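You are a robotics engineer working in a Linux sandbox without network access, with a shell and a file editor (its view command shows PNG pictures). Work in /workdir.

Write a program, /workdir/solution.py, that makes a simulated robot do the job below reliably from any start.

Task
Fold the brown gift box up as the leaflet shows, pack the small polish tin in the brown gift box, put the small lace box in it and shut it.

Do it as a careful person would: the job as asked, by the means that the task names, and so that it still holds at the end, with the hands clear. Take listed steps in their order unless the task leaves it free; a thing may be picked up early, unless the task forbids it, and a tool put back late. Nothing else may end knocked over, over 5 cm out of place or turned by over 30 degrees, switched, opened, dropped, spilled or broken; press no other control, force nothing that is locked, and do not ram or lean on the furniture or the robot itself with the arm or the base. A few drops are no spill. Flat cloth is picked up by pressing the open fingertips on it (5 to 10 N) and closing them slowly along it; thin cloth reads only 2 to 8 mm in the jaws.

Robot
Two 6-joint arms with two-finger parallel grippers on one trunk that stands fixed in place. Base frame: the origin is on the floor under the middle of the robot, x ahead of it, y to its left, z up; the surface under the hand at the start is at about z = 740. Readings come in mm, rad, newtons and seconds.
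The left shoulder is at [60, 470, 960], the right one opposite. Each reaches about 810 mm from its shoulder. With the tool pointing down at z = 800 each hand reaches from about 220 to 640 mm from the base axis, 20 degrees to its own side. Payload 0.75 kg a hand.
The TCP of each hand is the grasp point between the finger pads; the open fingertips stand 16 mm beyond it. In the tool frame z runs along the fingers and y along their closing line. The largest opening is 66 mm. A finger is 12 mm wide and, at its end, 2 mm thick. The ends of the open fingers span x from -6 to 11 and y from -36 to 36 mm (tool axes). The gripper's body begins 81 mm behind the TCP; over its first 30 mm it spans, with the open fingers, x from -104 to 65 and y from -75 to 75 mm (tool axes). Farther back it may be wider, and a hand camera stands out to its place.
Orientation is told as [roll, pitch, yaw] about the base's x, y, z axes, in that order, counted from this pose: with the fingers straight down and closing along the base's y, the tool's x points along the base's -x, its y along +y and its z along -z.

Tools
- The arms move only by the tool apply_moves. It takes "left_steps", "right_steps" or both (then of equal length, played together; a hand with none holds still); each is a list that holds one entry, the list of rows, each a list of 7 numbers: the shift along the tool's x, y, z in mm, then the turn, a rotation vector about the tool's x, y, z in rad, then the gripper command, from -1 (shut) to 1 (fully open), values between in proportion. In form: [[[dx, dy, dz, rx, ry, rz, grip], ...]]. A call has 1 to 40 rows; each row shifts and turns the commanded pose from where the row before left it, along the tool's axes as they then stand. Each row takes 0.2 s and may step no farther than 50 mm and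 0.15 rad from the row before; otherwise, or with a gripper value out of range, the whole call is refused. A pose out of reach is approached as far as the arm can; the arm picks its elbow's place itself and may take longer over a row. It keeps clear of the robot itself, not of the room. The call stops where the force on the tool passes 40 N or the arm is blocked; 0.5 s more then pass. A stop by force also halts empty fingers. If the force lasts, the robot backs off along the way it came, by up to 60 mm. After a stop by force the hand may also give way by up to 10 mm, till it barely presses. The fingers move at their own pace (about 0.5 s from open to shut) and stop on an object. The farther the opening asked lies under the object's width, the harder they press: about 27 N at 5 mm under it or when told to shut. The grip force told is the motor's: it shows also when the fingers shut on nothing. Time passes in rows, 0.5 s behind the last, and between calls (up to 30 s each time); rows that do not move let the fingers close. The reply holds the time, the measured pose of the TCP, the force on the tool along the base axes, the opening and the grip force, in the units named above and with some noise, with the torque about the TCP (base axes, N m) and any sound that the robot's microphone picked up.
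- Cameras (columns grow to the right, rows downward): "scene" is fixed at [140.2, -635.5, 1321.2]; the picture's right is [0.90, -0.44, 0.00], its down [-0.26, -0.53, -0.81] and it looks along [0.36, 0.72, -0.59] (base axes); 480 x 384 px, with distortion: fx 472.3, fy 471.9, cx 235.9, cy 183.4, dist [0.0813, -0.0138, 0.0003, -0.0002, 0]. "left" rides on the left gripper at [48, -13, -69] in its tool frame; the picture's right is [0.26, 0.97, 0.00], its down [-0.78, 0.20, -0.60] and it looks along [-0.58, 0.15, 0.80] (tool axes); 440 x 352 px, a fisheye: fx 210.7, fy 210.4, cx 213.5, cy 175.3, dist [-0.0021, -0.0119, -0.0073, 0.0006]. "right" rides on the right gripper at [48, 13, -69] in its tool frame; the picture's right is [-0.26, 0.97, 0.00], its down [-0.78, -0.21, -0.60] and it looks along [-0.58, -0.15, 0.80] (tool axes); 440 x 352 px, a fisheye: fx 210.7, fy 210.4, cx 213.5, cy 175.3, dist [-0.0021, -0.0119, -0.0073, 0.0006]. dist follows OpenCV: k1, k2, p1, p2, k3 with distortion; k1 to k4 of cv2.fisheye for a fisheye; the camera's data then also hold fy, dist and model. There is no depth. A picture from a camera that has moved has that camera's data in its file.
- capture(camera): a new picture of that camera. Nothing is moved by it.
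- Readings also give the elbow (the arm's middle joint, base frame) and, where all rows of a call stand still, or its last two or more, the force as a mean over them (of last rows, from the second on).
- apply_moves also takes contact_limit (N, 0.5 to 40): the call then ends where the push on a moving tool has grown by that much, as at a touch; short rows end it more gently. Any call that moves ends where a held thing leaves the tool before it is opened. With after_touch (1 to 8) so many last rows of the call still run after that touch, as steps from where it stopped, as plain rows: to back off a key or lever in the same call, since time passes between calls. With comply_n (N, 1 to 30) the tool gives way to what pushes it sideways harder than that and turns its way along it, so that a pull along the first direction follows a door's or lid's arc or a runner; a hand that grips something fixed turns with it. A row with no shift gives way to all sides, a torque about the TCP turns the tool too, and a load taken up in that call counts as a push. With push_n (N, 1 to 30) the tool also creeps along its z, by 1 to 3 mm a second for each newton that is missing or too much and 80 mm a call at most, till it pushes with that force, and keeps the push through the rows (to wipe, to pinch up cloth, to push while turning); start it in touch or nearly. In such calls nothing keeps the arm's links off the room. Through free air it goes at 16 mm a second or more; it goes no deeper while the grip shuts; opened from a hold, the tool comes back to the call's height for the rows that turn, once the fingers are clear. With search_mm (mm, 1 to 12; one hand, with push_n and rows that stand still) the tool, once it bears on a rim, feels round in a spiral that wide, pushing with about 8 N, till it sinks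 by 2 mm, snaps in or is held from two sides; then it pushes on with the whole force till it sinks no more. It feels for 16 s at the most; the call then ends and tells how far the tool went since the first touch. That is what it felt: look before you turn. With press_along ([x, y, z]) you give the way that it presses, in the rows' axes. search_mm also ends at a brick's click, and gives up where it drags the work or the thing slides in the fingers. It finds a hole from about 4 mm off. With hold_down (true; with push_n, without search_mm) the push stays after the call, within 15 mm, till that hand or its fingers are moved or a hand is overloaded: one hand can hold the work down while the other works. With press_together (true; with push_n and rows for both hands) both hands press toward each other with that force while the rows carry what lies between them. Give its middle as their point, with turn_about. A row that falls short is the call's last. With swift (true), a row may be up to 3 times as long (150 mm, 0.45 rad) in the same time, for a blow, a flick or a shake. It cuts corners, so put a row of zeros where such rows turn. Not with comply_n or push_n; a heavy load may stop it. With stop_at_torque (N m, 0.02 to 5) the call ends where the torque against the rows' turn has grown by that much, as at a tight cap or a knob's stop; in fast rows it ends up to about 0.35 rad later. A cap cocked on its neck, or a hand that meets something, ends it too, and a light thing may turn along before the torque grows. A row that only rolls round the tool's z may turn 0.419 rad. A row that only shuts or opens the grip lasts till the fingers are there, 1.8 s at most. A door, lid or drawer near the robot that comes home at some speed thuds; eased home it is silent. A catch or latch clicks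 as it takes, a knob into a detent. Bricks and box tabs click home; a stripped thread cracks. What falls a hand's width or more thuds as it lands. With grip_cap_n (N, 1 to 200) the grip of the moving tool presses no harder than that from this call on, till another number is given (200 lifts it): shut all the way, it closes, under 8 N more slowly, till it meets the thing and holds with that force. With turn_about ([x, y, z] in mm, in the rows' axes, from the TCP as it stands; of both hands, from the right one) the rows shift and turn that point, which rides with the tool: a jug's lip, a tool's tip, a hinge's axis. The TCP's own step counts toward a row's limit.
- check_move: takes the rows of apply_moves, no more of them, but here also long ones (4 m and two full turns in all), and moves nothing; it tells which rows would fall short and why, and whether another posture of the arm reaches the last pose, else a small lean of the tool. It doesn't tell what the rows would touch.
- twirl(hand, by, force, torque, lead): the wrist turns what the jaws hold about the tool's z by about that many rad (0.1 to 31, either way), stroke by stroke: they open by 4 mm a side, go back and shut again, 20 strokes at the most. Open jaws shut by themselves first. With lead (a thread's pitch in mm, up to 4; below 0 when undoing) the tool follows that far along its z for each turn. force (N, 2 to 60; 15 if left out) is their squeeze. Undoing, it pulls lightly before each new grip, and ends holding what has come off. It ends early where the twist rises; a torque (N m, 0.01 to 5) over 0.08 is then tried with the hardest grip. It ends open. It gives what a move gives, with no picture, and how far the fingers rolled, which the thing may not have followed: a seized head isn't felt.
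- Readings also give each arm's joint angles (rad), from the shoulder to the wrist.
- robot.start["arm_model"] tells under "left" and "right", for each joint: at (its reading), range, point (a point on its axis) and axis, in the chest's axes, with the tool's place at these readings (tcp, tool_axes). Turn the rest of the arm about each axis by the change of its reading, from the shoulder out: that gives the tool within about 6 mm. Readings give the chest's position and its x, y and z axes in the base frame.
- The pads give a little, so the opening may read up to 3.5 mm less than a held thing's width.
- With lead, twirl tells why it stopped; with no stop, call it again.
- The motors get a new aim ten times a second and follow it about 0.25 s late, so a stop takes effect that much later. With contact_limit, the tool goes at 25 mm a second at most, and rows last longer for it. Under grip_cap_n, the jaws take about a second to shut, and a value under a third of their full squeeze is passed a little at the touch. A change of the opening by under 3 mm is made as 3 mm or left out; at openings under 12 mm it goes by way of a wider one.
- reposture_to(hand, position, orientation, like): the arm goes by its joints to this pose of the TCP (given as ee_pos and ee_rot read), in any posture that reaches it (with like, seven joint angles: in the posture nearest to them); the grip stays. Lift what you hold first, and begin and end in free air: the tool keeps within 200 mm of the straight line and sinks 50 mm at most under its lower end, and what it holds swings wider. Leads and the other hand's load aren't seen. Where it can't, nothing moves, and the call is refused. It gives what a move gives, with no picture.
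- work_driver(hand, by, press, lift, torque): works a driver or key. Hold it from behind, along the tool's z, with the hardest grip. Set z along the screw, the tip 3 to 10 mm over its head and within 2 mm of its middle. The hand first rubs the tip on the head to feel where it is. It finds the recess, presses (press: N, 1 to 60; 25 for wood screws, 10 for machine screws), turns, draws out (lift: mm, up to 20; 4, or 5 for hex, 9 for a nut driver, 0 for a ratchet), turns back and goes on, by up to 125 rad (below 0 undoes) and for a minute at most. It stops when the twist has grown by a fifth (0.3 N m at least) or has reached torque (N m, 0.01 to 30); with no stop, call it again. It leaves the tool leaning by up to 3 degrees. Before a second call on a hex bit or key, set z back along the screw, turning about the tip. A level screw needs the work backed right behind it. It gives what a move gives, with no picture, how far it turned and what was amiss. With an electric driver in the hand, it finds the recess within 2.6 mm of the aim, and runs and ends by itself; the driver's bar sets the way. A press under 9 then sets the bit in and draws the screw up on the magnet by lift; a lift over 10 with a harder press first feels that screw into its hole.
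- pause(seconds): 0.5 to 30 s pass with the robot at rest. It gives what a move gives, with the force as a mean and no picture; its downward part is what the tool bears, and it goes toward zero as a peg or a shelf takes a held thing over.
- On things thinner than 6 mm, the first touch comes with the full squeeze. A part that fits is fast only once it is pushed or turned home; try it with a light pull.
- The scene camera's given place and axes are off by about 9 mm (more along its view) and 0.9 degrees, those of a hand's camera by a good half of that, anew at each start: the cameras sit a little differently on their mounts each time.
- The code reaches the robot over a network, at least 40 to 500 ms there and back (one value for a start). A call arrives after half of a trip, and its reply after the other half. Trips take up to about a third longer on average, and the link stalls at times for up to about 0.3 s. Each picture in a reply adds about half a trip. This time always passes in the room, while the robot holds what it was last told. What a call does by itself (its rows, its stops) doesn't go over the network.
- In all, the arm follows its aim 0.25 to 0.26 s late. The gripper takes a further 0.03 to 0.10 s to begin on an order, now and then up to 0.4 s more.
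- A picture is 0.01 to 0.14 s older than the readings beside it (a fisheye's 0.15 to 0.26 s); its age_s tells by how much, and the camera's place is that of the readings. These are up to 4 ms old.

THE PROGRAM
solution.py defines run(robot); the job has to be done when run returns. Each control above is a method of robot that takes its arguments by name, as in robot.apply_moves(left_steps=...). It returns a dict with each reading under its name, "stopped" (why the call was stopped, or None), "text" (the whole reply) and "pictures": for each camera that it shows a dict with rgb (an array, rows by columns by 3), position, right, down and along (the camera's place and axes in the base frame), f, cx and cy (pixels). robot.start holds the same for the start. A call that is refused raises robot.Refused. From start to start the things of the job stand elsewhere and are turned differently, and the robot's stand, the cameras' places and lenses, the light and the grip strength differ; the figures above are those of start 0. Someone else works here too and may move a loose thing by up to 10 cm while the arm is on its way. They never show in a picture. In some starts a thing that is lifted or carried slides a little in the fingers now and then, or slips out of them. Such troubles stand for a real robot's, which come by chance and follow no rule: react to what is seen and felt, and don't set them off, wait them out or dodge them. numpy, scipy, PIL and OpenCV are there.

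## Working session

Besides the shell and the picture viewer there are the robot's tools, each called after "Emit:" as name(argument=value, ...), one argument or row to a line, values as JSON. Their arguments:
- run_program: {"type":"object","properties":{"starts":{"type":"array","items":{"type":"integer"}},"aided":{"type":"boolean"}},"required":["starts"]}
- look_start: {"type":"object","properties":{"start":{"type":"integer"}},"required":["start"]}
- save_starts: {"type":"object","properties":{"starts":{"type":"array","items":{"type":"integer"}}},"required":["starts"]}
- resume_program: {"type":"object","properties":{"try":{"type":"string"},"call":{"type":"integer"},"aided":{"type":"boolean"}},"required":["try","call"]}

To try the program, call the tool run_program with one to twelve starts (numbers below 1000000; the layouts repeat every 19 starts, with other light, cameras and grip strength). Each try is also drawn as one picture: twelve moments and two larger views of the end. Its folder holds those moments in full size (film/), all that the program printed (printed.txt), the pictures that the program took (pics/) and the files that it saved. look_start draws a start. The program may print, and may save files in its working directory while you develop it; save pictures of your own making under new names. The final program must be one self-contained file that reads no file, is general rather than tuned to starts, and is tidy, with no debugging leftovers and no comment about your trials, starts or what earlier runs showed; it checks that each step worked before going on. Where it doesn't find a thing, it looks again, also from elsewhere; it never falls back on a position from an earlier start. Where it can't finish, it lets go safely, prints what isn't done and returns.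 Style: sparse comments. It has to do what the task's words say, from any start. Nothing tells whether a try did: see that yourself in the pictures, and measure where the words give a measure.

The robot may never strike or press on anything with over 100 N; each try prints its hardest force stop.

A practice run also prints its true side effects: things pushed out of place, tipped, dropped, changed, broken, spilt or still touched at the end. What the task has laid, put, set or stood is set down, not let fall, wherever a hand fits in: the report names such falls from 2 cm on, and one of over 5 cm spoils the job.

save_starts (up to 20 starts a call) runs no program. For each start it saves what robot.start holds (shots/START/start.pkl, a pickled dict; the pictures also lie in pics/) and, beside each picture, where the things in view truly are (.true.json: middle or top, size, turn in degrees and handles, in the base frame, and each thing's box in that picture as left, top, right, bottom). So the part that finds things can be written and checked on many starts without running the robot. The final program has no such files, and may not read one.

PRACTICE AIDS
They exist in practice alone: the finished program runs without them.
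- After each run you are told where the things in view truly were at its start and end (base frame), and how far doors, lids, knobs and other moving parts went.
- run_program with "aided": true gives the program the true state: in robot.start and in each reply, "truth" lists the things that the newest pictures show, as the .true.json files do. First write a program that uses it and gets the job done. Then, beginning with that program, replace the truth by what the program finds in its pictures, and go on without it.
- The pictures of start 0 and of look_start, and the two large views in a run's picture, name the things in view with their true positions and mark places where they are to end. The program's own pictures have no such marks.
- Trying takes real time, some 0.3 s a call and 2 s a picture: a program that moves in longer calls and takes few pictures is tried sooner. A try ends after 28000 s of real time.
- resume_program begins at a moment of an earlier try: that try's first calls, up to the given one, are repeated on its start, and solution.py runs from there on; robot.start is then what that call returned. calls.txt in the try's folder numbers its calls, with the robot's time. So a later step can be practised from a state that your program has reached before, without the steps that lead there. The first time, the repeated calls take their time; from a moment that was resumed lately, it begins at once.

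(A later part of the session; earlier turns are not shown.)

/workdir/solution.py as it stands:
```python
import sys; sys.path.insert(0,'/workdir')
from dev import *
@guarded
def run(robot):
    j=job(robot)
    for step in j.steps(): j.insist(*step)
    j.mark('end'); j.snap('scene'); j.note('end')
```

```bash
cd /workdir && cat build.py && wc -l src/*.py && ls runs | tail -12
```

```text
"""src/*.py -> solution.py (self-contained, without the lines marked '# dev')"""
import glob
src=''.join(open(f).read() for f in sorted(glob.glob('/workdir/src/*.py')))
open('/workdir/solution.py','w').write(''.join(l for l in src.splitlines(True) if not l.rstrip().endswith('# dev')))
   155 src/a_geom.py
   117 src/b_arm.py
   211 src/c_move.py
   644 src/d_see.py
   553 src/e_fold.py
   126 src/f_pack.py
   304 src/g_job.py
  2110 total
065_start8
066_start27
066_start35
066_start46
066_start54
067_start28
067_start29
067_start31
067_start65
067_start73
067_start84
067_start92
```

```bash
cd /workdir && cat src/e_fold.py
```

```text
PRESS, SPAN = 12., 295
STANCES = grid(range(-180, 180, 20), (5, 15, 25, 35, 45), range(-180, 180, 45))
SHUT_HEIGHT = 50.
PUSHED_EDGES = {0: (-134, 49), 90: (0, -167), 180: (134, 49), 270: (0, 277)}
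ROLLED = {'front wall': 90, 'wall top': 90, 'inner wall': 90}


def family(name):
    """A panel with all that hang on it."""
    return [name] + [k for child in CREASES if PANELS[child][0] == name for k in family(child)]


def standoff(Rs, outward, normal, up):
    """How far a pad's tip stays from a face that the finger's last millimetres touch; outward is from its mate."""
    corners = np.array([(x, y, -u) for u in (0, up) for x in (-5 - .35 * u, 5 + .3 * u) for y in (.09 * u, 2 + .43 * u)])
    n = np.einsum('...ji,...j->...i', Rs, normal)
    n[..., 1] *= np.sign(np.einsum('...j,...j', Rs[..., 1], outward))
    return CARD / 2 - (n @ corners.T).min(-1)


def against(way, force, share=1.):
    """Waypoints for the hand that holds the box down: it leans against the other's pushes."""
    return [to(force=-force * UP - share * push * [1, 1, 0]) for *_, push in way]


class Folder(Seer):
    def crease_frame(self, name):
        """Axes along the crease, outward and up, and its middle on the table."""
        _, at, axes, _ = PANELS[name]
        return self.box.axes() @ axes, self.box.at(at)

    def swung(self, name, angles):
        """A panel and all that hang on it, as blocks, at other angles."""
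        return self.box.but(angles).blocks(set(PANELS) - set(family(name)))

    def plan_press(self, hand, spots, blocks, balls, height=CARD, order=.05, edge=8):
        """Where and how the shut fingers can press the card at one of the spots, given on the flat blank."""
        spots = self.box.at([(x, y, height) for x, y in spots])
        spots = spots[inside(self.rims, spots) > edge]
        Rs = aim(STANCES[:, 0], STANCES[:, 1], 0, STANCES[:, 2])
        liking = np.tile(STANCES[:, 1] / 60, len(spots)) + np.repeat(np.arange(len(spots)) * order, len(Rs))
        low = 5 * abs(Rs[:, 2, 0]) + 2 * abs(Rs[:, 2, 1])
        p = (spots[:, None] + low[:, None] * UP).reshape(-1, 3)
        Rs = np.tile(Rs, (len(spots), 1, 1))
        i, cost = self.choose(hand, np.stack([p, p + 50 * UP, hover(p, Rs)], 1), Rs, 0., liking, blocks, balls, span=SPAN)
        return p[i], Rs[i], cost

    def press(self, hand, p, R, force=PRESS, slow=14, exact=False):
        self.travel(hand, hover(p, R), R, 0., self.box.blocks())
        self.move({hand: [to(p + 50 * UP), to(p + slow * UP)]}, 15, exact=exact)
        self.move({hand: [to(p), to(force=-force * UP)]}, 5, rest=1)

    def scoops(self, name, tilts, places):
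        """Tool axes with one pad facing the crease, and that finger's tip from the tips' middle at full width."""
        axes, _ = self.crease_frame(name)
        c = grid((0,), tilts, range(-48, 49, 8), (-90, 90), places)
        Rs = axes @ aim(c[:, 0] - 90, c[:, 1], c[:, 2], c[:, 3])
        finger = Rs[:, :, 1] * np.sign(Rs[:, :, 1] @ axes[:, 1])[:, None]
        return c, Rs, finger

    @staticmethod
    def under(length, angle, tilt):
        """Where the tip is, outward and up from the crease, with the panel on it at this angle."""
        t, ramp = rad(angle), rad(85 - tilt)
        slope = np.maximum(t, ramp)
        depth = np.interp(angle, (40, 100), (20, 11))
        out = length * np.cos(t) - depth * np.cos(slope) + CARD / 2 * np.sin(t)
        return out, np.maximum(2, length * np.sin(t) - depth * np.sin(slope) + CARD / 2 * (1 - np.cos(t)))

    def flat_under(self, name):
        """The box as it stands while the panel's parent is pressed to the table."""
        if PANELS[name][0] == 'lid':
            return self.box.but({'rock': max(self.box['lid'] - 6, 0), 'lid': max(self.box['lid'] - 6, 0)})
        return self.box.but({'rock': 0})

    def plan_crease(self, hand, name, top, dwell):
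        """The folding hand's tool axes and path, and the holding hand's poses."""
        parent, at, local, _ = PANELS[name]
        rocking = parent == 'base' and self.box[name] < 18 and self.box['rock'] < 3
        raised, flat = self.flat_under('lid flap') if rocking else self.box, self.flat_under(name)
        length = 101 if name == 'front wall' else length_of(name)
        axes, origin = self.crease_frame(name)
        places = (0, -30, 30, -50 * np.sign(local[1, 0])) if 'side' in name else (0, -15, 10) if 'wing' in name else (0, -25, 25)
        c, Rs, finger = self.scoops(name, (30, 36, 42, 48), places)
        drop = 5 * abs(Rs[:, 2, 0])

        def middle(out, up, width=WIDE):
            return origin + np.stack([c[:, 4], out + 0 * drop, up + drop], -1) @ axes.T - finger * width / 2

        edge = raised.on(name, at + np.c_[c[:, 4], c[:, 4] * 0 + length, c[:, 4] * 0] @ local.T)
        edge = (edge - origin) @ axes
        gap = -finger[:, 2] * WIDE
        entry = np.maximum(edge[:, 2] - np.minimum(gap * .6, 20), 2)
        inward = (edge[:, 2] - entry - 3) * np.tan(rad(c[:, 1] + 5))
        outside = middle(edge[:, 1] + 14, entry)
        way = np.stack([hover(outside, Rs), outside + 50 * UP, outside, middle(edge[:, 1] - inward, entry)], 1)
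        angles = np.linspace(25, top, int(top / 10))
        widths = np.interp(angles, (70, 130), (WIDE, 24))
        arc = np.stack([middle(*self.under(length, t, c[:, 1]), w) for t, w in zip(angles, widths)], 1)
        liking = ((c[:, 1] - 44) / 9) ** 2 + abs(c[:, 2]) / 60 + np.maximum(0, 22 - edge[:, 2]) / 6 + 9 * (gap < 19)
        blocks = flat.blocks(family(name)) + raised.blocks(family(name) + ['base', parent])
        i, cost = self.choose(hand, np.concatenate([way, arc[:, ::-3]], 1), Rs, np.r_[[WIDE] * 4, widths[::-3]], liking, blocks)

        swept = self.arm[hand].balls(arc[i, ::-2], Rs[i], widths[::-2])
        blocks = flat.blocks([parent]) + [b for t in (60, 100, 140, top) if t <= top for b in self.swung(name, {**flat.v, name: t})]
        spots = [(at + local @ (a, -d, 0))[:2] for d in (47, 67, 87, 107) for a in (0, 30, -30, 52, -52)]
        spots = [(x, y) for x, y in spots if parent == 'base' or abs(x) < 60 and 150 < y < 205]
        *hold, more = self.plan_press(OTHER[hand], spots, blocks, swept, **({} if parent == 'base' else dict(order=.15, edge=50)))
        rocker = None
        if rocking:
            spots = [(x, y) for y in (165, 145, 190) for x in (0, 35, -35, 65, -65)]
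            rocker = self.plan_press(OTHER[hand], spots, raised.blocks(['lid']), self.arm[hand].balls(way[i], Rs[i], WIDE))[:2]
        return dict(name=name, top=top, dwell=dwell, R=Rs[i], way=way[i], arc=list(zip(arc[i], widths, angles)),
                    hold=hold, rocker=rocker, wedged=hand, cost=cost + more)

    def crease(self, hand, plan):
        """Gets a finger under the panel and folds it over while the other hand holds its parent down."""
        other, name, rocker, lid = OTHER[hand], plan['name'], plan['rocker'], self.box['lid']
        if rocker:
            # Pressing the raised lid flat tips the base up, which lets the finger in.
            self.press(other, *rocker, 4, 40)
            self.box = self.flat_under('lid flap')
            self.glance(hand, loose={'rock': (0, 24), 'lid': (0, 24)})
            if self.box['rock'] < 4:
                raise Trouble('the base does not tip up')
            plan = self.plan_crease(hand, name, plan['top'], plan['dwell'])
        way = plan['way']
        self.travel(hand, way[0], plan['R'], WIDE, self.box.blocks())
        self.move({hand: [to(way[1]), to(way[2])]}, 12, exact=True)
        self.move({hand: to(way[3])}, 6)
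        if rocker:
            self.rise(other)
            self.box = self.box.but({'rock': 0, 'lid': lid})
        hold = PRESS if PANELS[name][0] == 'base' else 16
        self.press(other, *plan['hold'], hold, 35)
        self.note('held')  # dev
        axes, begin, moved = self.crease_frame(name)[0], self.box[name], 0
        if 'wing' in name:
            self.box = self.flat_under(name).but({name: max(begin, 20)})
            moved = self.drift(hand, PANELS[name][1], {'rock': (4, 20), 'lid': (4, 20)})
        ahead = [to(p + moved, None, w, np.interp(t, (115, 150), (2, 5)) * axes @ [0, -np.sin(rad(t)), np.cos(rad(t))])
                 for p, w, t in plan['arc'] if t > begin - 10]
        for k in range(0, len(ahead), 3):
            self.move({hand: ahead[k:k + 3], other: against(ahead[k:k + 3], hold, .6)}, 7)
        self.note('top')  # dev
        if plan['dwell']:
            self.pause(plan['dwell'])
        stays = max(.55 * plan['top'] - 4, begin)
        back = [to(p + moved, None, w, np.zeros(3)) for p, w, t in plan['arc'] if t > stays - 30][::-1]
        self.move({hand: back + [to(back[-1][0] + 6 * axes[:, 1])], other: to(force=-hold * UP)}, 9)
        self.rise(hand)
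        self.rise(other)

    def plan_lift(self, hand, place):
        """One pad bears on the far edge of the lid's flap and carries it up by friction."""
        axes, origin = self.crease_frame('lid')
        c, Rs, finger = self.scoops('lid', (12, 18), (place,))
        drop = 5 * abs(Rs[:, 2, 0])
        reach = length_of('lid') + length_of('lid flap')

        def middle(radius, t):
            at = np.stack([c[:, 4], radius * np.cos(t) + 0 * drop, radius * np.sin(t) + drop], -1)
            return origin + at @ axes.T - finger * WIDE / 2

        angles = rad(np.r_[self.box['lid'] * (self.box['lid'] > 3) + np.array([0, 5]), 20, 30, 40, 48, 55])
        outside = middle(reach + 9, angles[0])
        ways = np.stack([hover(outside, Rs), outside + 15 * UP, outside] + [middle(reach - .5, t) for t in angles]
                        + [middle(reach + 30, angles[-1])], 1)
        liking = abs(c[:, 1] - 12) / 60 + abs(c[:, 2]) / 15 + abs(c[:, 4]) / 100
        i, cost = self.choose(hand, ways, Rs, WIDE, liking, [], span=SPAN)
        blocks = self.box.but({'lid': 60}).blocks(['back wall', 'base'])
        swept = self.arm[hand].balls(ways[i, 2:], Rs[i], WIDE)
        spots = [(place + x, y) for x in (0, 25, -25) for y in (88, 45, 0)]
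        *hold, more = self.plan_press(OTHER[hand], spots, blocks, swept, order=.2)
        pushes = [-7 * axes @ [0, np.cos(t), np.sin(t)] for t in angles]
        return dict(R=Rs[i], way=ways[i], pushes=pushes, hold=hold, cost=cost + more)

    def lift_lid(self, hand, plan):
        """Bends the lid's crease till it keeps an angle: that makes the lid a handle and a lever."""
        other, pushes = OTHER[hand], plan['pushes']
        self.press(other, *plan['hold'], 18)
        self.travel(hand, plan['way'][0], plan['R'], WIDE, self.box.blocks(), rest=2)
        way = plan['way'] + self.drift(hand, PANELS['lid flap'][1])
        self.move({hand: to(way[1])}, exact=True)
        self.move({hand: to(way[2] - UP, force=-6 * UP)}, 3, rest=2)
        # The card is thin, so the height is taken from where the tip has met the table.
        sunk = self.arm[hand].tip()[0][2] - way[2][2]
        self.note('table', round(sunk, 1))  # dev
        way = way + np.clip(sunk - .5, -5, 5) * UP
        self.move({hand: [to(way[2], force=-3 * UP), to(way[3], force=pushes[0] - 3 * UP)]}, 3, rest=1)
        self.note('touch', (self.box.axes().T @ (self.arm[hand].tip()[0] - way[3])).round(1))  # dev
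        self.move({hand: [to(p, force=push) for p, push in zip(way[4:], pushes[1:])]}, 7)
        self.note('top')  # dev
        self.move({hand: [to(force=np.zeros(3)), to(way[-1])]}, 10)
        self.rise(other)

    def plan_push(self, hand, azimuth, distance):
        """Both fingertips bear on a straight edge of the flat blank, either side of its weight, and slide it along."""
        axes = self.box.axes() @ turn(2, rad(azimuth))
        c = grid(range(-40, 41, 10), (0, 180), (WIDE, 44), (0, -10, 10))
        Rs = axes @ aim(0, c[:, 0], 0, c[:, 1])
        p = self.box.at([*PUSHED_EDGES[azimuth], 0]) + np.c_[-5 + 0 * c[:, 3], c[:, 3], 5 * abs(Rs[:, 2, 0])] @ axes.T
        ahead = axes[:, 0]
        ways = np.stack([hover(p - 12 * ahead, Rs), p - 12 * ahead + 15 * UP, p - 12 * ahead, p + distance / 2 * ahead,
                         p + distance * ahead, hover(p + (distance - 8) * ahead, Rs)], 1)
        liking = abs(c[:, 0]) / 30 + (WIDE - c[:, 2]) / 30 + abs(c[:, 3]) / 20
        i, cost = self.choose(hand, ways, Rs, c[:, 2:3], liking, [], jump=1, span=SPAN)
        x, y, _ = self.box.at([0, 0, 0]) + distance * ahead
        return dict(way=ways[i], R=Rs[i], width=c[i, 2], ahead=ahead, after={'x': x, 'y': y}, cost=cost)

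    def push(self, hand, plan):
        way, ahead = plan['way'], plan['ahead']
        self.make_way(hand, way, [plan['R']] * len(way), WIDE, self.box.blocks())
        self.travel(hand, way[0], plan['R'], plan['width'], self.box.blocks())
        self.move({hand: to(way[1])}, exact=True)
        self.move({hand: to(way[2] - UP, force=-6 * UP)}, 3, rest=2)
        self.note('down')  # dev
        self.move({hand: to(way[4] - UP, force=-4 * UP + 1.5 * ahead)}, 6, rest=2)
        self.note('pushed')  # dev
        self.move({hand: to(way[4] - 8 * ahead, force=np.zeros(3))}, 4)
        self.rise(hand)

    def handles(self):
        """Where the blank can be gripped: panel, tool axes, liking, the way in and the lift."""
        found = []
        if self.box['lid flap'] < 40:
            c, Rs, _ = self.scoops('lid flap', (36, 44, 52), (0, 25, -25, 45, -45))
            out = self.box.axes()[:, 1]
            p = self.box.on('lid flap', np.c_[c[:, 4], c[:, 4] * 0 + 260, c[:, 4] * 0])
            liking = 1 + abs(c[:, 1] - 46) / 15 + abs(c[:, 2]) / 40 + abs(c[:, 4]) / 100
            found.append(('lid', Rs, liking, [p + 70 * UP + 14 * out, p + 25 * UP + 14 * out, p], 25 * UP - 12 * out))
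        for name in ('left side', 'right side', 'front wall'):
            if self.box[name] > 65 and (name != 'front wall' or self.box['inner wall'] > 80):
                axes, origin = self.crease_frame(name)
                c, Rs, _ = self.scoops(name, (0, 10, -10), (0, 22, -22))
                off = -3.3 if name == 'front wall' else 28 / np.tan(rad(self.box[name]))
                p = origin + np.c_[c[:, 4], c[:, 4] * 0 + off, c[:, 4] * 0 + 28] @ axes.T
                liking = abs(c[:, 1]) / 10 + abs(c[:, 2]) / 40 + abs(c[:, 4]) / 60
                found.append((name, Rs, liking, [p + 70 * UP, p + 32 * UP, p], 3 * UP))
        return found

    def plan_shift(self, hand, route):
        """A grip and a way that slide the box through these places."""
        start, plans = self.box.at([0, 0, 0]), []
        for name, Rs, liking, way, lift in self.handles():
            stages = [(self.box, p) for p in way] + [(box, way[-1] + lift) for box in route] + [(route[-1], p) for p in way[::-1]]
            spins = [box.axes() @ self.box.axes().T for box, _ in stages]
            ways = np.stack([(p - start) @ S.T + box.at([0, 0, 0]) for (box, p), S in zip(stages, spins)], 1)
            Rs = np.stack([S @ Rs for S in spins], 1)
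            own = self.box.blocks(family(name) + ['base'] if name == 'lid' else [name, 'wall top', 'inner wall'])
< truncated lines 253-299 >
...zip(way[2:], plan['angles']) if t > 84][::-1]
        self.move({hand: back + [to(width=24)]}, 10, rest=2)
        self.rise(hand)
        self.rise(OTHER[hand])

    def plan_roll(self, hand, place):
        """The inner finger carries the inner wall over and down, till both pinch the double wall."""
        axes = self.box.axes()
        inward = axes[:, 1]
        c = grid((24, 16), range(-48, 49, 8), (-90, 90), (place,))
        wall, bent = self.box['front wall'], np.clip(self.box['wall top'] + self.box['inner wall'], 4, 100)
        knots = np.array([(wall - 14, bent), (86, bent), (86, 80), (90, 130), (90, 156)] if bent < 40 else
                         [(wall - 10, bent - 10), (min(wall + 15, 86), min(bent + 25, 130)), (88, 135), (90, 156)], float)
        stages = np.concatenate([np.linspace(a, b, int(norm(b - a) / 14) + 1, False) for a, b in zip(knots, knots[1:])] + [knots[-1:]])
        ways, Rs, widths, pushes = [], [], [], []
        for wall, over in stages:
            box = self.box.but({'front wall': wall, 'wall top': over * .6, 'inner wall': over * .4})
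            R, t = box.frames()['inner wall']
            tool = axes @ aim(90, (c[:, 0] + 4) * np.interp(over, (100, 160), (1, 0)) - 4, c[:, 1], c[:, 2])
            finger = tool[:, :, 1] * np.sign(tool[:, :, 1] @ inward)[:, None]
            tip = R @ [0, -121.3 - np.interp(over, (110, 160), (36, 38)), 0] + t + c[:, 3:] * axes[:, 0]
            tip -= R[:, 2] * standoff(tool, finger, -R[:, 2], 10)[:, None]
            behind = (tip - box.on('front wall', [0, -114.7, -CARD / 2])) @ inward + np.interp(over, (60, 100, 150), (25, 14, 8))
            widths.append(np.clip(behind / (finger @ inward), 30, WIDE))
            ways.append(tip - finger * widths[-1][:, None] / 2)
            Rs.append(tool)
            pushes.append(R[:, 2] * np.interp(over, (5, 15, 40, 100, 150), (1, 4, 4, 2, 3)))
        ways = np.stack([ways[0] + 50 * UP - 30 * inward, ways[0] + 20 * pushes[0] / -norm(pushes[0])] + ways, 1)
        Rs, widths = np.stack(Rs[:1] * 2 + Rs, 1), np.stack(widths[:1] * 2 + widths, 1)
        liking = (24 - c[:, 0]) / 8 + (c[:, 1] / 28) ** 2
        blocks = self.box.blocks(family('front wall') + ['left front ear', 'right front ear'])
        i, cost = self.choose(hand, ways, Rs, widths, liking, blocks)
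        swept = self.arm[hand].balls(ways[i, ::2], Rs[i, ::2], widths[i, ::2])
        spots = [(x, y) for x in (place * .6, 0, -place * .6) for y in (25, 40, 10)] + [(0, 54)]
        blocks = self.box.blocks(['base']) + [b for over in (10, 35, 60, 90) for b in self.swung(
            'front wall', {'front wall': 92, 'wall top': over * .8, 'inner wall': over * .2})]
        *hold, more = self.plan_press(OTHER[hand], spots, blocks, swept)
        more += self.plan_seat(OTHER[hand], swept[-1])[2]
        way = [to(*w) for w in zip(ways[i], Rs[i], widths[i], [np.zeros(3)] * 2 + pushes)]
        return dict(way=way, down=2 + np.argmax(stages[:, 1] > 100), hold=hold, cost=cost + more,
                    sprung={'front wall': 50, 'wall top': 55, 'inner wall': 25})

    def plan_seat(self, hand, balls):
        """A press on the wall's top, with the fingertips lying across it."""
        box = self.box.but({**ROLLED, 'wall top': 70, 'inner wall': 110})
        c = grid((0, 180, 30, 150), (10, 20, 30, 38), (0, 10, -10), (90, -90, 60, -60, 120, -120), (50, -50, 62, -62, 72, -72))
        Rs = box.axes() @ aim(*c[:, :4].T)
        p = box.at(np.c_[c[:, 4], 0 * c[:, 4] - 61, 53 + 5 * abs(Rs[:, 2, 0])])
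        liking = c[:, 1] / 40 + abs(c[:, 2]) / 15 + abs(Rs[:, :, 0] @ box.axes()[:, 0]) * 1.5 + (c[:, 0] % 180 > 0)
        liking[inside(self.rims, p) < 15] = np.inf
        blocks = box.blocks(family('front wall') + ['left front ear', 'right front ear'])
        i, cost = self.choose(hand, np.stack([p, p + 50 * UP, hover(p, Rs)], 1), Rs, 0., liking, blocks, balls)
        return p[i], Rs[i], cost

    def roll(self, hand, plan):
        """Rolls the inner wall over the ears and presses its tabs into the floor."""
        other, arm, way = OTHER[hand], self.arm[hand], plan['way']
        self.press(other, *plan['hold'], force=20)
        self.travel(hand, *way[0][:3], self.box.blocks())
        self.move({hand: way[1]}, 12, exact=True)
        over, down = way[2:plan['down']], way[plan['down']:]
        self.move({hand: over, other: against(over, 20)}, 5, persist=2)
        self.note('over')  # dev
        self.move({hand: down, other: against(down, 20)}, 2.5, persist=3)
        self.note('down')  # dev
        if arm.tip()[0][2] - arm.goal()[0][2] > 20:
            raise Trouble('the inner wall does not go over')
        clicks = self.clicks
        self.pinch_wall(hand)
        self.rise(other)
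        p, R = arm.tip()
        inward = R[:, 1] * np.sign(R[:, 1] @ self.box.axes()[:, 1])
        centre = p + inward * 63.3 - self.box.axes()[:, 0] * (self.box.axes()[:, 0] @ (p - self.box.at([0, 0, 0])))
        self.box = self.box.but({'x': centre[0], 'y': centre[1], 'yaw': deg(np.arctan2(-inward[0], inward[1])) % 360, **ROLLED})
        self.press(other, *self.plan_seat(other, self.balls_of(hand))[:2], 12, exact=True)
        for force in (18, 21, 21):
            self.grip(hand, 0, 5, grip_cap_n=3)
            self.move({other: to(force=-force * UP)}, 5, rest=3)
            self.note('seat', arm.opening)  # dev
            if self.clicks > clicks:
                break
            self.move({other: to(force=-6 * UP)}, 5)
            self.grip(hand, 0, 5, grip_cap_n=200)
        self.grip(hand, 30, 4, grip_cap_n=200)
        self.note('seated')  # dev
        self.rise(other)
        self.home(other)
        self.rise(hand)

    def pinch_wall(self, hand):
        """The tabs drag on the floor, so the jaws go low and rock, which lifts the inner wall."""
        arm, along = self.arm[hand], self.box.axes()[:, 0]
        p, R = arm.goal()

        def rocked(angle, width=None, force=None):
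            return {hand: to(p, from_vec(along * rad(angle)) @ R, width, force)}

        self.move({hand: to(force=-5 * UP), OTHER[hand]: to(force=-20 * UP)}, persist=2)
        for attempt in range(4):
            self.grip(hand, 0, 5, persist=2)
            self.note('pinched', arm.opening)  # dev
            for angle in (4, 8, 12, 16):
                if arm.opening > 10.5:
                    self.move(rocked(angle, force=np.zeros(3)), 2, rest=1, persist=2)
            self.note('rocked', arm.opening)  # dev
            if arm.opening > 11:
                self.pause(5)
                self.note('waited', arm.opening)  # dev
            if arm.opening < 11:
                break
            p = p - 2 * UP * (attempt < 2)
            self.grip(hand, 28, 2, persist=2)
            self.move(rocked(-3, force=-4 * UP), 3, persist=2)
            self.bear_down(hand, 2)
            self.note('lowered', arm.opening)  # dev
        self.move(rocked(4, force=np.zeros(3)), 3, persist=2)
        self.note('level', arm.opening)  # dev
        if not 4 < arm.opening < 12:
            raise Trouble('the double wall is not between the fingers')

    def tipped(self, wall, lid):
        """The box tipped backward, with these angles in its creases and the lid flat on the table."""
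        box = self.box.but({'rock': wall + lid, 'back wall': wall, 'lid': lid})
        x, y, z = self.box.at([0, LID_CREASE, CARD / 2]) - box.on('lid', [0, LID_CREASE, 0])
        return box.but({'x': box['x'] + x, 'y': box['y'] + y, 'z': box['z'] + z})

    def plan_back(self, hand, side):
        """The jaws take a side wall and tip the whole box backward, while the lid is held down."""
        c = grid((44, 36, 28), (0, 8, -8), (0, 180), (-22, -8))
        stages = [(wall, 0) for wall in np.linspace(0, 84, 11)] + [(50, 34), (48, 14)]
        boxes = [self.tipped(*stage) for stage in stages]
        spots = np.c_[side * 86.6 + 0 * c[:, 3], c[:, 3], 27 + 0 * c[:, 3]]
        ways = np.stack([box.on('base', spots) for box in boxes], 1)
        ways = np.concatenate([ways[:, :1] + [75 * UP, 32 * UP], ways], 1)
        Rs = np.stack([box.frames()['base'][0] @ aim(90, *c[:, :3].T) for box in boxes[:1] * 2 + boxes], 1)
        widths = [36] * 2 + [0] * len(boxes)
        i, cost = self.choose(hand, ways, Rs, widths, (44 - c[:, 0]) / 20 + abs(c[:, 1]) / 8 + (c[:, 3] + 22) / 30, [], jump=1)
        blocks = [b for box in boxes[::5] for b in box.blocks(['back wall', 'lid'])]
        spots = [(-side * x, y) for y in (160, 190) for x in (0, 20, 35)]
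        *hold, more = self.plan_press(OTHER[hand], spots, blocks, self.arm[hand].balls(ways[i, 2::2], Rs[i, 2::2], 0.), edge=35)
        pushes = [self.box.axes() @ [0, min(wall / 6, 4.5), -wall / 13] for wall, _ in stages[:-2]]
        return dict(way=[to(*w, 0 * UP) for w in zip(ways[i], Rs[i], widths)], pushes=pushes, boxes=boxes, hold=hold, cost=cost + more)

    def raise_back(self, hand, plan):
        other, way, arc, boxes = OTHER[hand], plan['way'], plan['way'][2:], plan['boxes']
        flat = int(self.box['back wall'] / 8.4 + .5)
        self.travel(hand, *way[0][:3], self.box.blocks())
        self.move({hand: [way[1], to(arc[0][0])]}, 10)
        self.grip(hand, 0)
        self.move({hand: arc[:flat + 1]}, 8)
        self.box = boxes[flat]
        self.press(other, *plan['hold'], 18, 35)
        self.note('held', self.arm[hand].opening)  # dev
        ahead = [(*waypoint[:3], push) for waypoint, push in zip(arc, plan['pushes'])][flat:]
        self.move({hand: ahead, other: against(ahead, 18, .6)}, 7)
        self.note('top')  # dev
        self.pause(8)
        self.move({hand: arc[-2], other: to(force=-18 * UP)}, 6)
        self.note('lid')  # dev
        self.pause(6)
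        self.move({hand: arc[-1]}, 8)
        self.box = boxes[-1]
        self.rise(other)
        self.home(other)
        self.note('free')  # dev
        self.box = boxes[0]
        self.move({hand: arc[6::-1]}, 8)
        self.grip(hand, 30)
        self.move({hand: way[1::-1]}, 8)

    def closing(self, slope, flap=None):
        """The box while its lid, at this angle from the table, is being shut."""
        wall = np.interp(slope, (self.box['back wall'] + self.box['lid'], 130), (self.box['back wall'], 90))
        return self.box.but({'rock': 0, 'back wall': wall, 'lid': slope - wall, 'lid flap': flap or self.box['lid flap']})

    def plan_shut(self, hand):
        """One hand lies astride the lid's crease; the other is a stop, and then tucks the flap in."""
        axes = self.box.axes()
        begin = self.box['back wall'] + self.box['lid'] - 10
        slopes = np.r_[np.linspace(begin, 151, 8), 157, 163, 170]
        c = grid((0,), range(-24, 25, 8), (90, -90))
        ways, Rs, widths = [], [], []
        for slope in slopes:
            box = self.closing(slope)
            upper = box.on('lid', [0, LID_CREASE + 57, -CARD / 2 - 1.5])
            lower = self.closing(max(slope, 153)).on('back wall', [0, 102, -CARD / 2 - 2])
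            across = axes.T @ (self.closing(max(slope, 153)).on('lid', [0, LID_CREASE + 57, -CARD / 2 - 1.5]) - lower)
            tool = axes @ aim(-90, np.interp(slope, (80, 153), (22, 0)) + deg(np.arctan2(across[2], -across[1])), c[:, 1], c[:, 2])
            finger = tool[:, :, 1] * np.sign(tool[:, 2:, 1])
            widths.append(norm(across) - np.interp(slope, (35, 70), (26, 0)))
            ways.append(upper - finger * widths[-1] / 2 - tool[:, :, 2] * 5 * abs(np.sin(rad(c[:, 1:2]))))
            Rs.append(tool)
        ways = np.stack([ways[0] + 40 * UP + 50 * axes[:, 1]] + ways, 1)
        Rs, widths = np.stack(Rs[:1] + Rs, 1), widths[:1] + widths
        i, cost = self.choose(hand, ways, Rs, widths, abs(c[:, 1]) / 12, self.box.blocks(family('back wall') + ['base']))
        swept = self.arm[hand].balls(ways[i, -4:], Rs[i, -4:], widths[-4:])

        tucks = [(147, t, 31) for t in np.linspace(self.box['lid flap'] - 25, 118, 5)] + [(154, 118, 29), (161, 116, 22), (168, 105, 13)]
        tuck = [self.closing(slope, flap).on('lid flap', [0, 237.3 + lever, -CARD / 2 - 3.5]) for slope, flap, lever in tucks]
        stop = self.box.at([(0, -110, 100), (0, -86, 24), (0, -74, 24), (0, -100, 40), (0, -115, 130)])
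        way = np.r_[stop, tuck, self.box.at([(0, -85, 85), (0, -70, 102), (0, -36, 92), (0, -36, SHUT_HEIGHT + 3)])]
        s = grid((90,), (36, 44, 52), range(-16, 17, 8), (0, 180))
        tools = axes @ aim(*s.T)
        liking = abs(s[:, 2]) / 10 + abs(s[:, 1] - 48) / 15
        k, more = self.choose(OTHER[hand], np.tile(way, (len(s), 1, 1)), tools, 30., liking, [], swept)
        return dict(way=[to(*w) for w in zip(ways[i], Rs[i], widths)], front=[to(p, tools[k], 30.) for p in way],
                    wedged=OTHER[hand], cost=cost + more)

    def shut(self, hand, plan):
        other, way, front = OTHER[hand], plan['way'], plan['front']
        self.travel(other, *front[0][:3], self.box.blocks())
        self.move({other: front[1:3]}, 8)
        self.travel(hand, *way[0][:3], self.box.blocks())
        self.move({hand: way[1]}, 10, exact=True)
        self.move({hand: way[2:6]}, 6)
        self.move({hand: way[6:9]}, 6, rest=1)
        self.note('half')  # dev
        self.move({other: front[3:6]}, 10, exact=True)
        ahead = self.box.axes()[:, 1]
        for waypoint, push in zip(front[6:10], (.5, 2, 3, 3.5)):
            self.move({other: waypoint[:3] + (push * ahead,), hand: to(force=-.7 * push * ahead)}, 4, rest=1)
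        self.note('tucked')  # dev
        for a, b in zip(way[9:], front[10:13]):
            self.move({hand: a[:3] + (-2.5 * ahead - 3 * UP,), other: b}, 4, rest=1)
            self.note('down')  # dev
        if not self.bear_down(hand, 4):
            raise Trouble('the lid does not go down')
        self.move({other: front[13][:3] + (np.zeros(3),), hand: to(force=self.arm[hand].force * UP)}, 6)
        self.note('out')  # dev
        self.move({other: front[14:16]}, 8)
        self.move({other: front[16]}, 3, rest=2)
        self.note('front')  # dev
        self.bear_down(other, 2)
        self.rise(hand)
        self.rise(other)

    def bear_down(self, hand, within):
        """Presses harder, step by step, till the hand has come down to its goal."""
        arm = self.arm[hand]
        for _ in range(4):
            if arm.tip()[0][2] - arm.goal()[0][2] < within:
                return True
            self.move({hand: to(force=arm.force - 2.5 * UP)}, rest=2)
            self.note('bear')  # dev
        return arm.tip()[0][2] - arm.goal()[0][2] < 2 * within

    def plan_latch(self, hand):
        """A press on the front of a lid that is tucked in but stands ajar."""
        p, R, cost = self.plan_press(hand, [(0, -36)], self.box.blocks(['lid']), self.balls_of(OTHER[hand]), SHUT_HEIGHT)
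        return dict(p=p, R=R, cost=cost)

    def latch(self, hand, plan):
        self.press(hand, plan['p'], plan['R'], 0, 45)
        self.bear_down(hand, 2)
        self.rise(hand)
```

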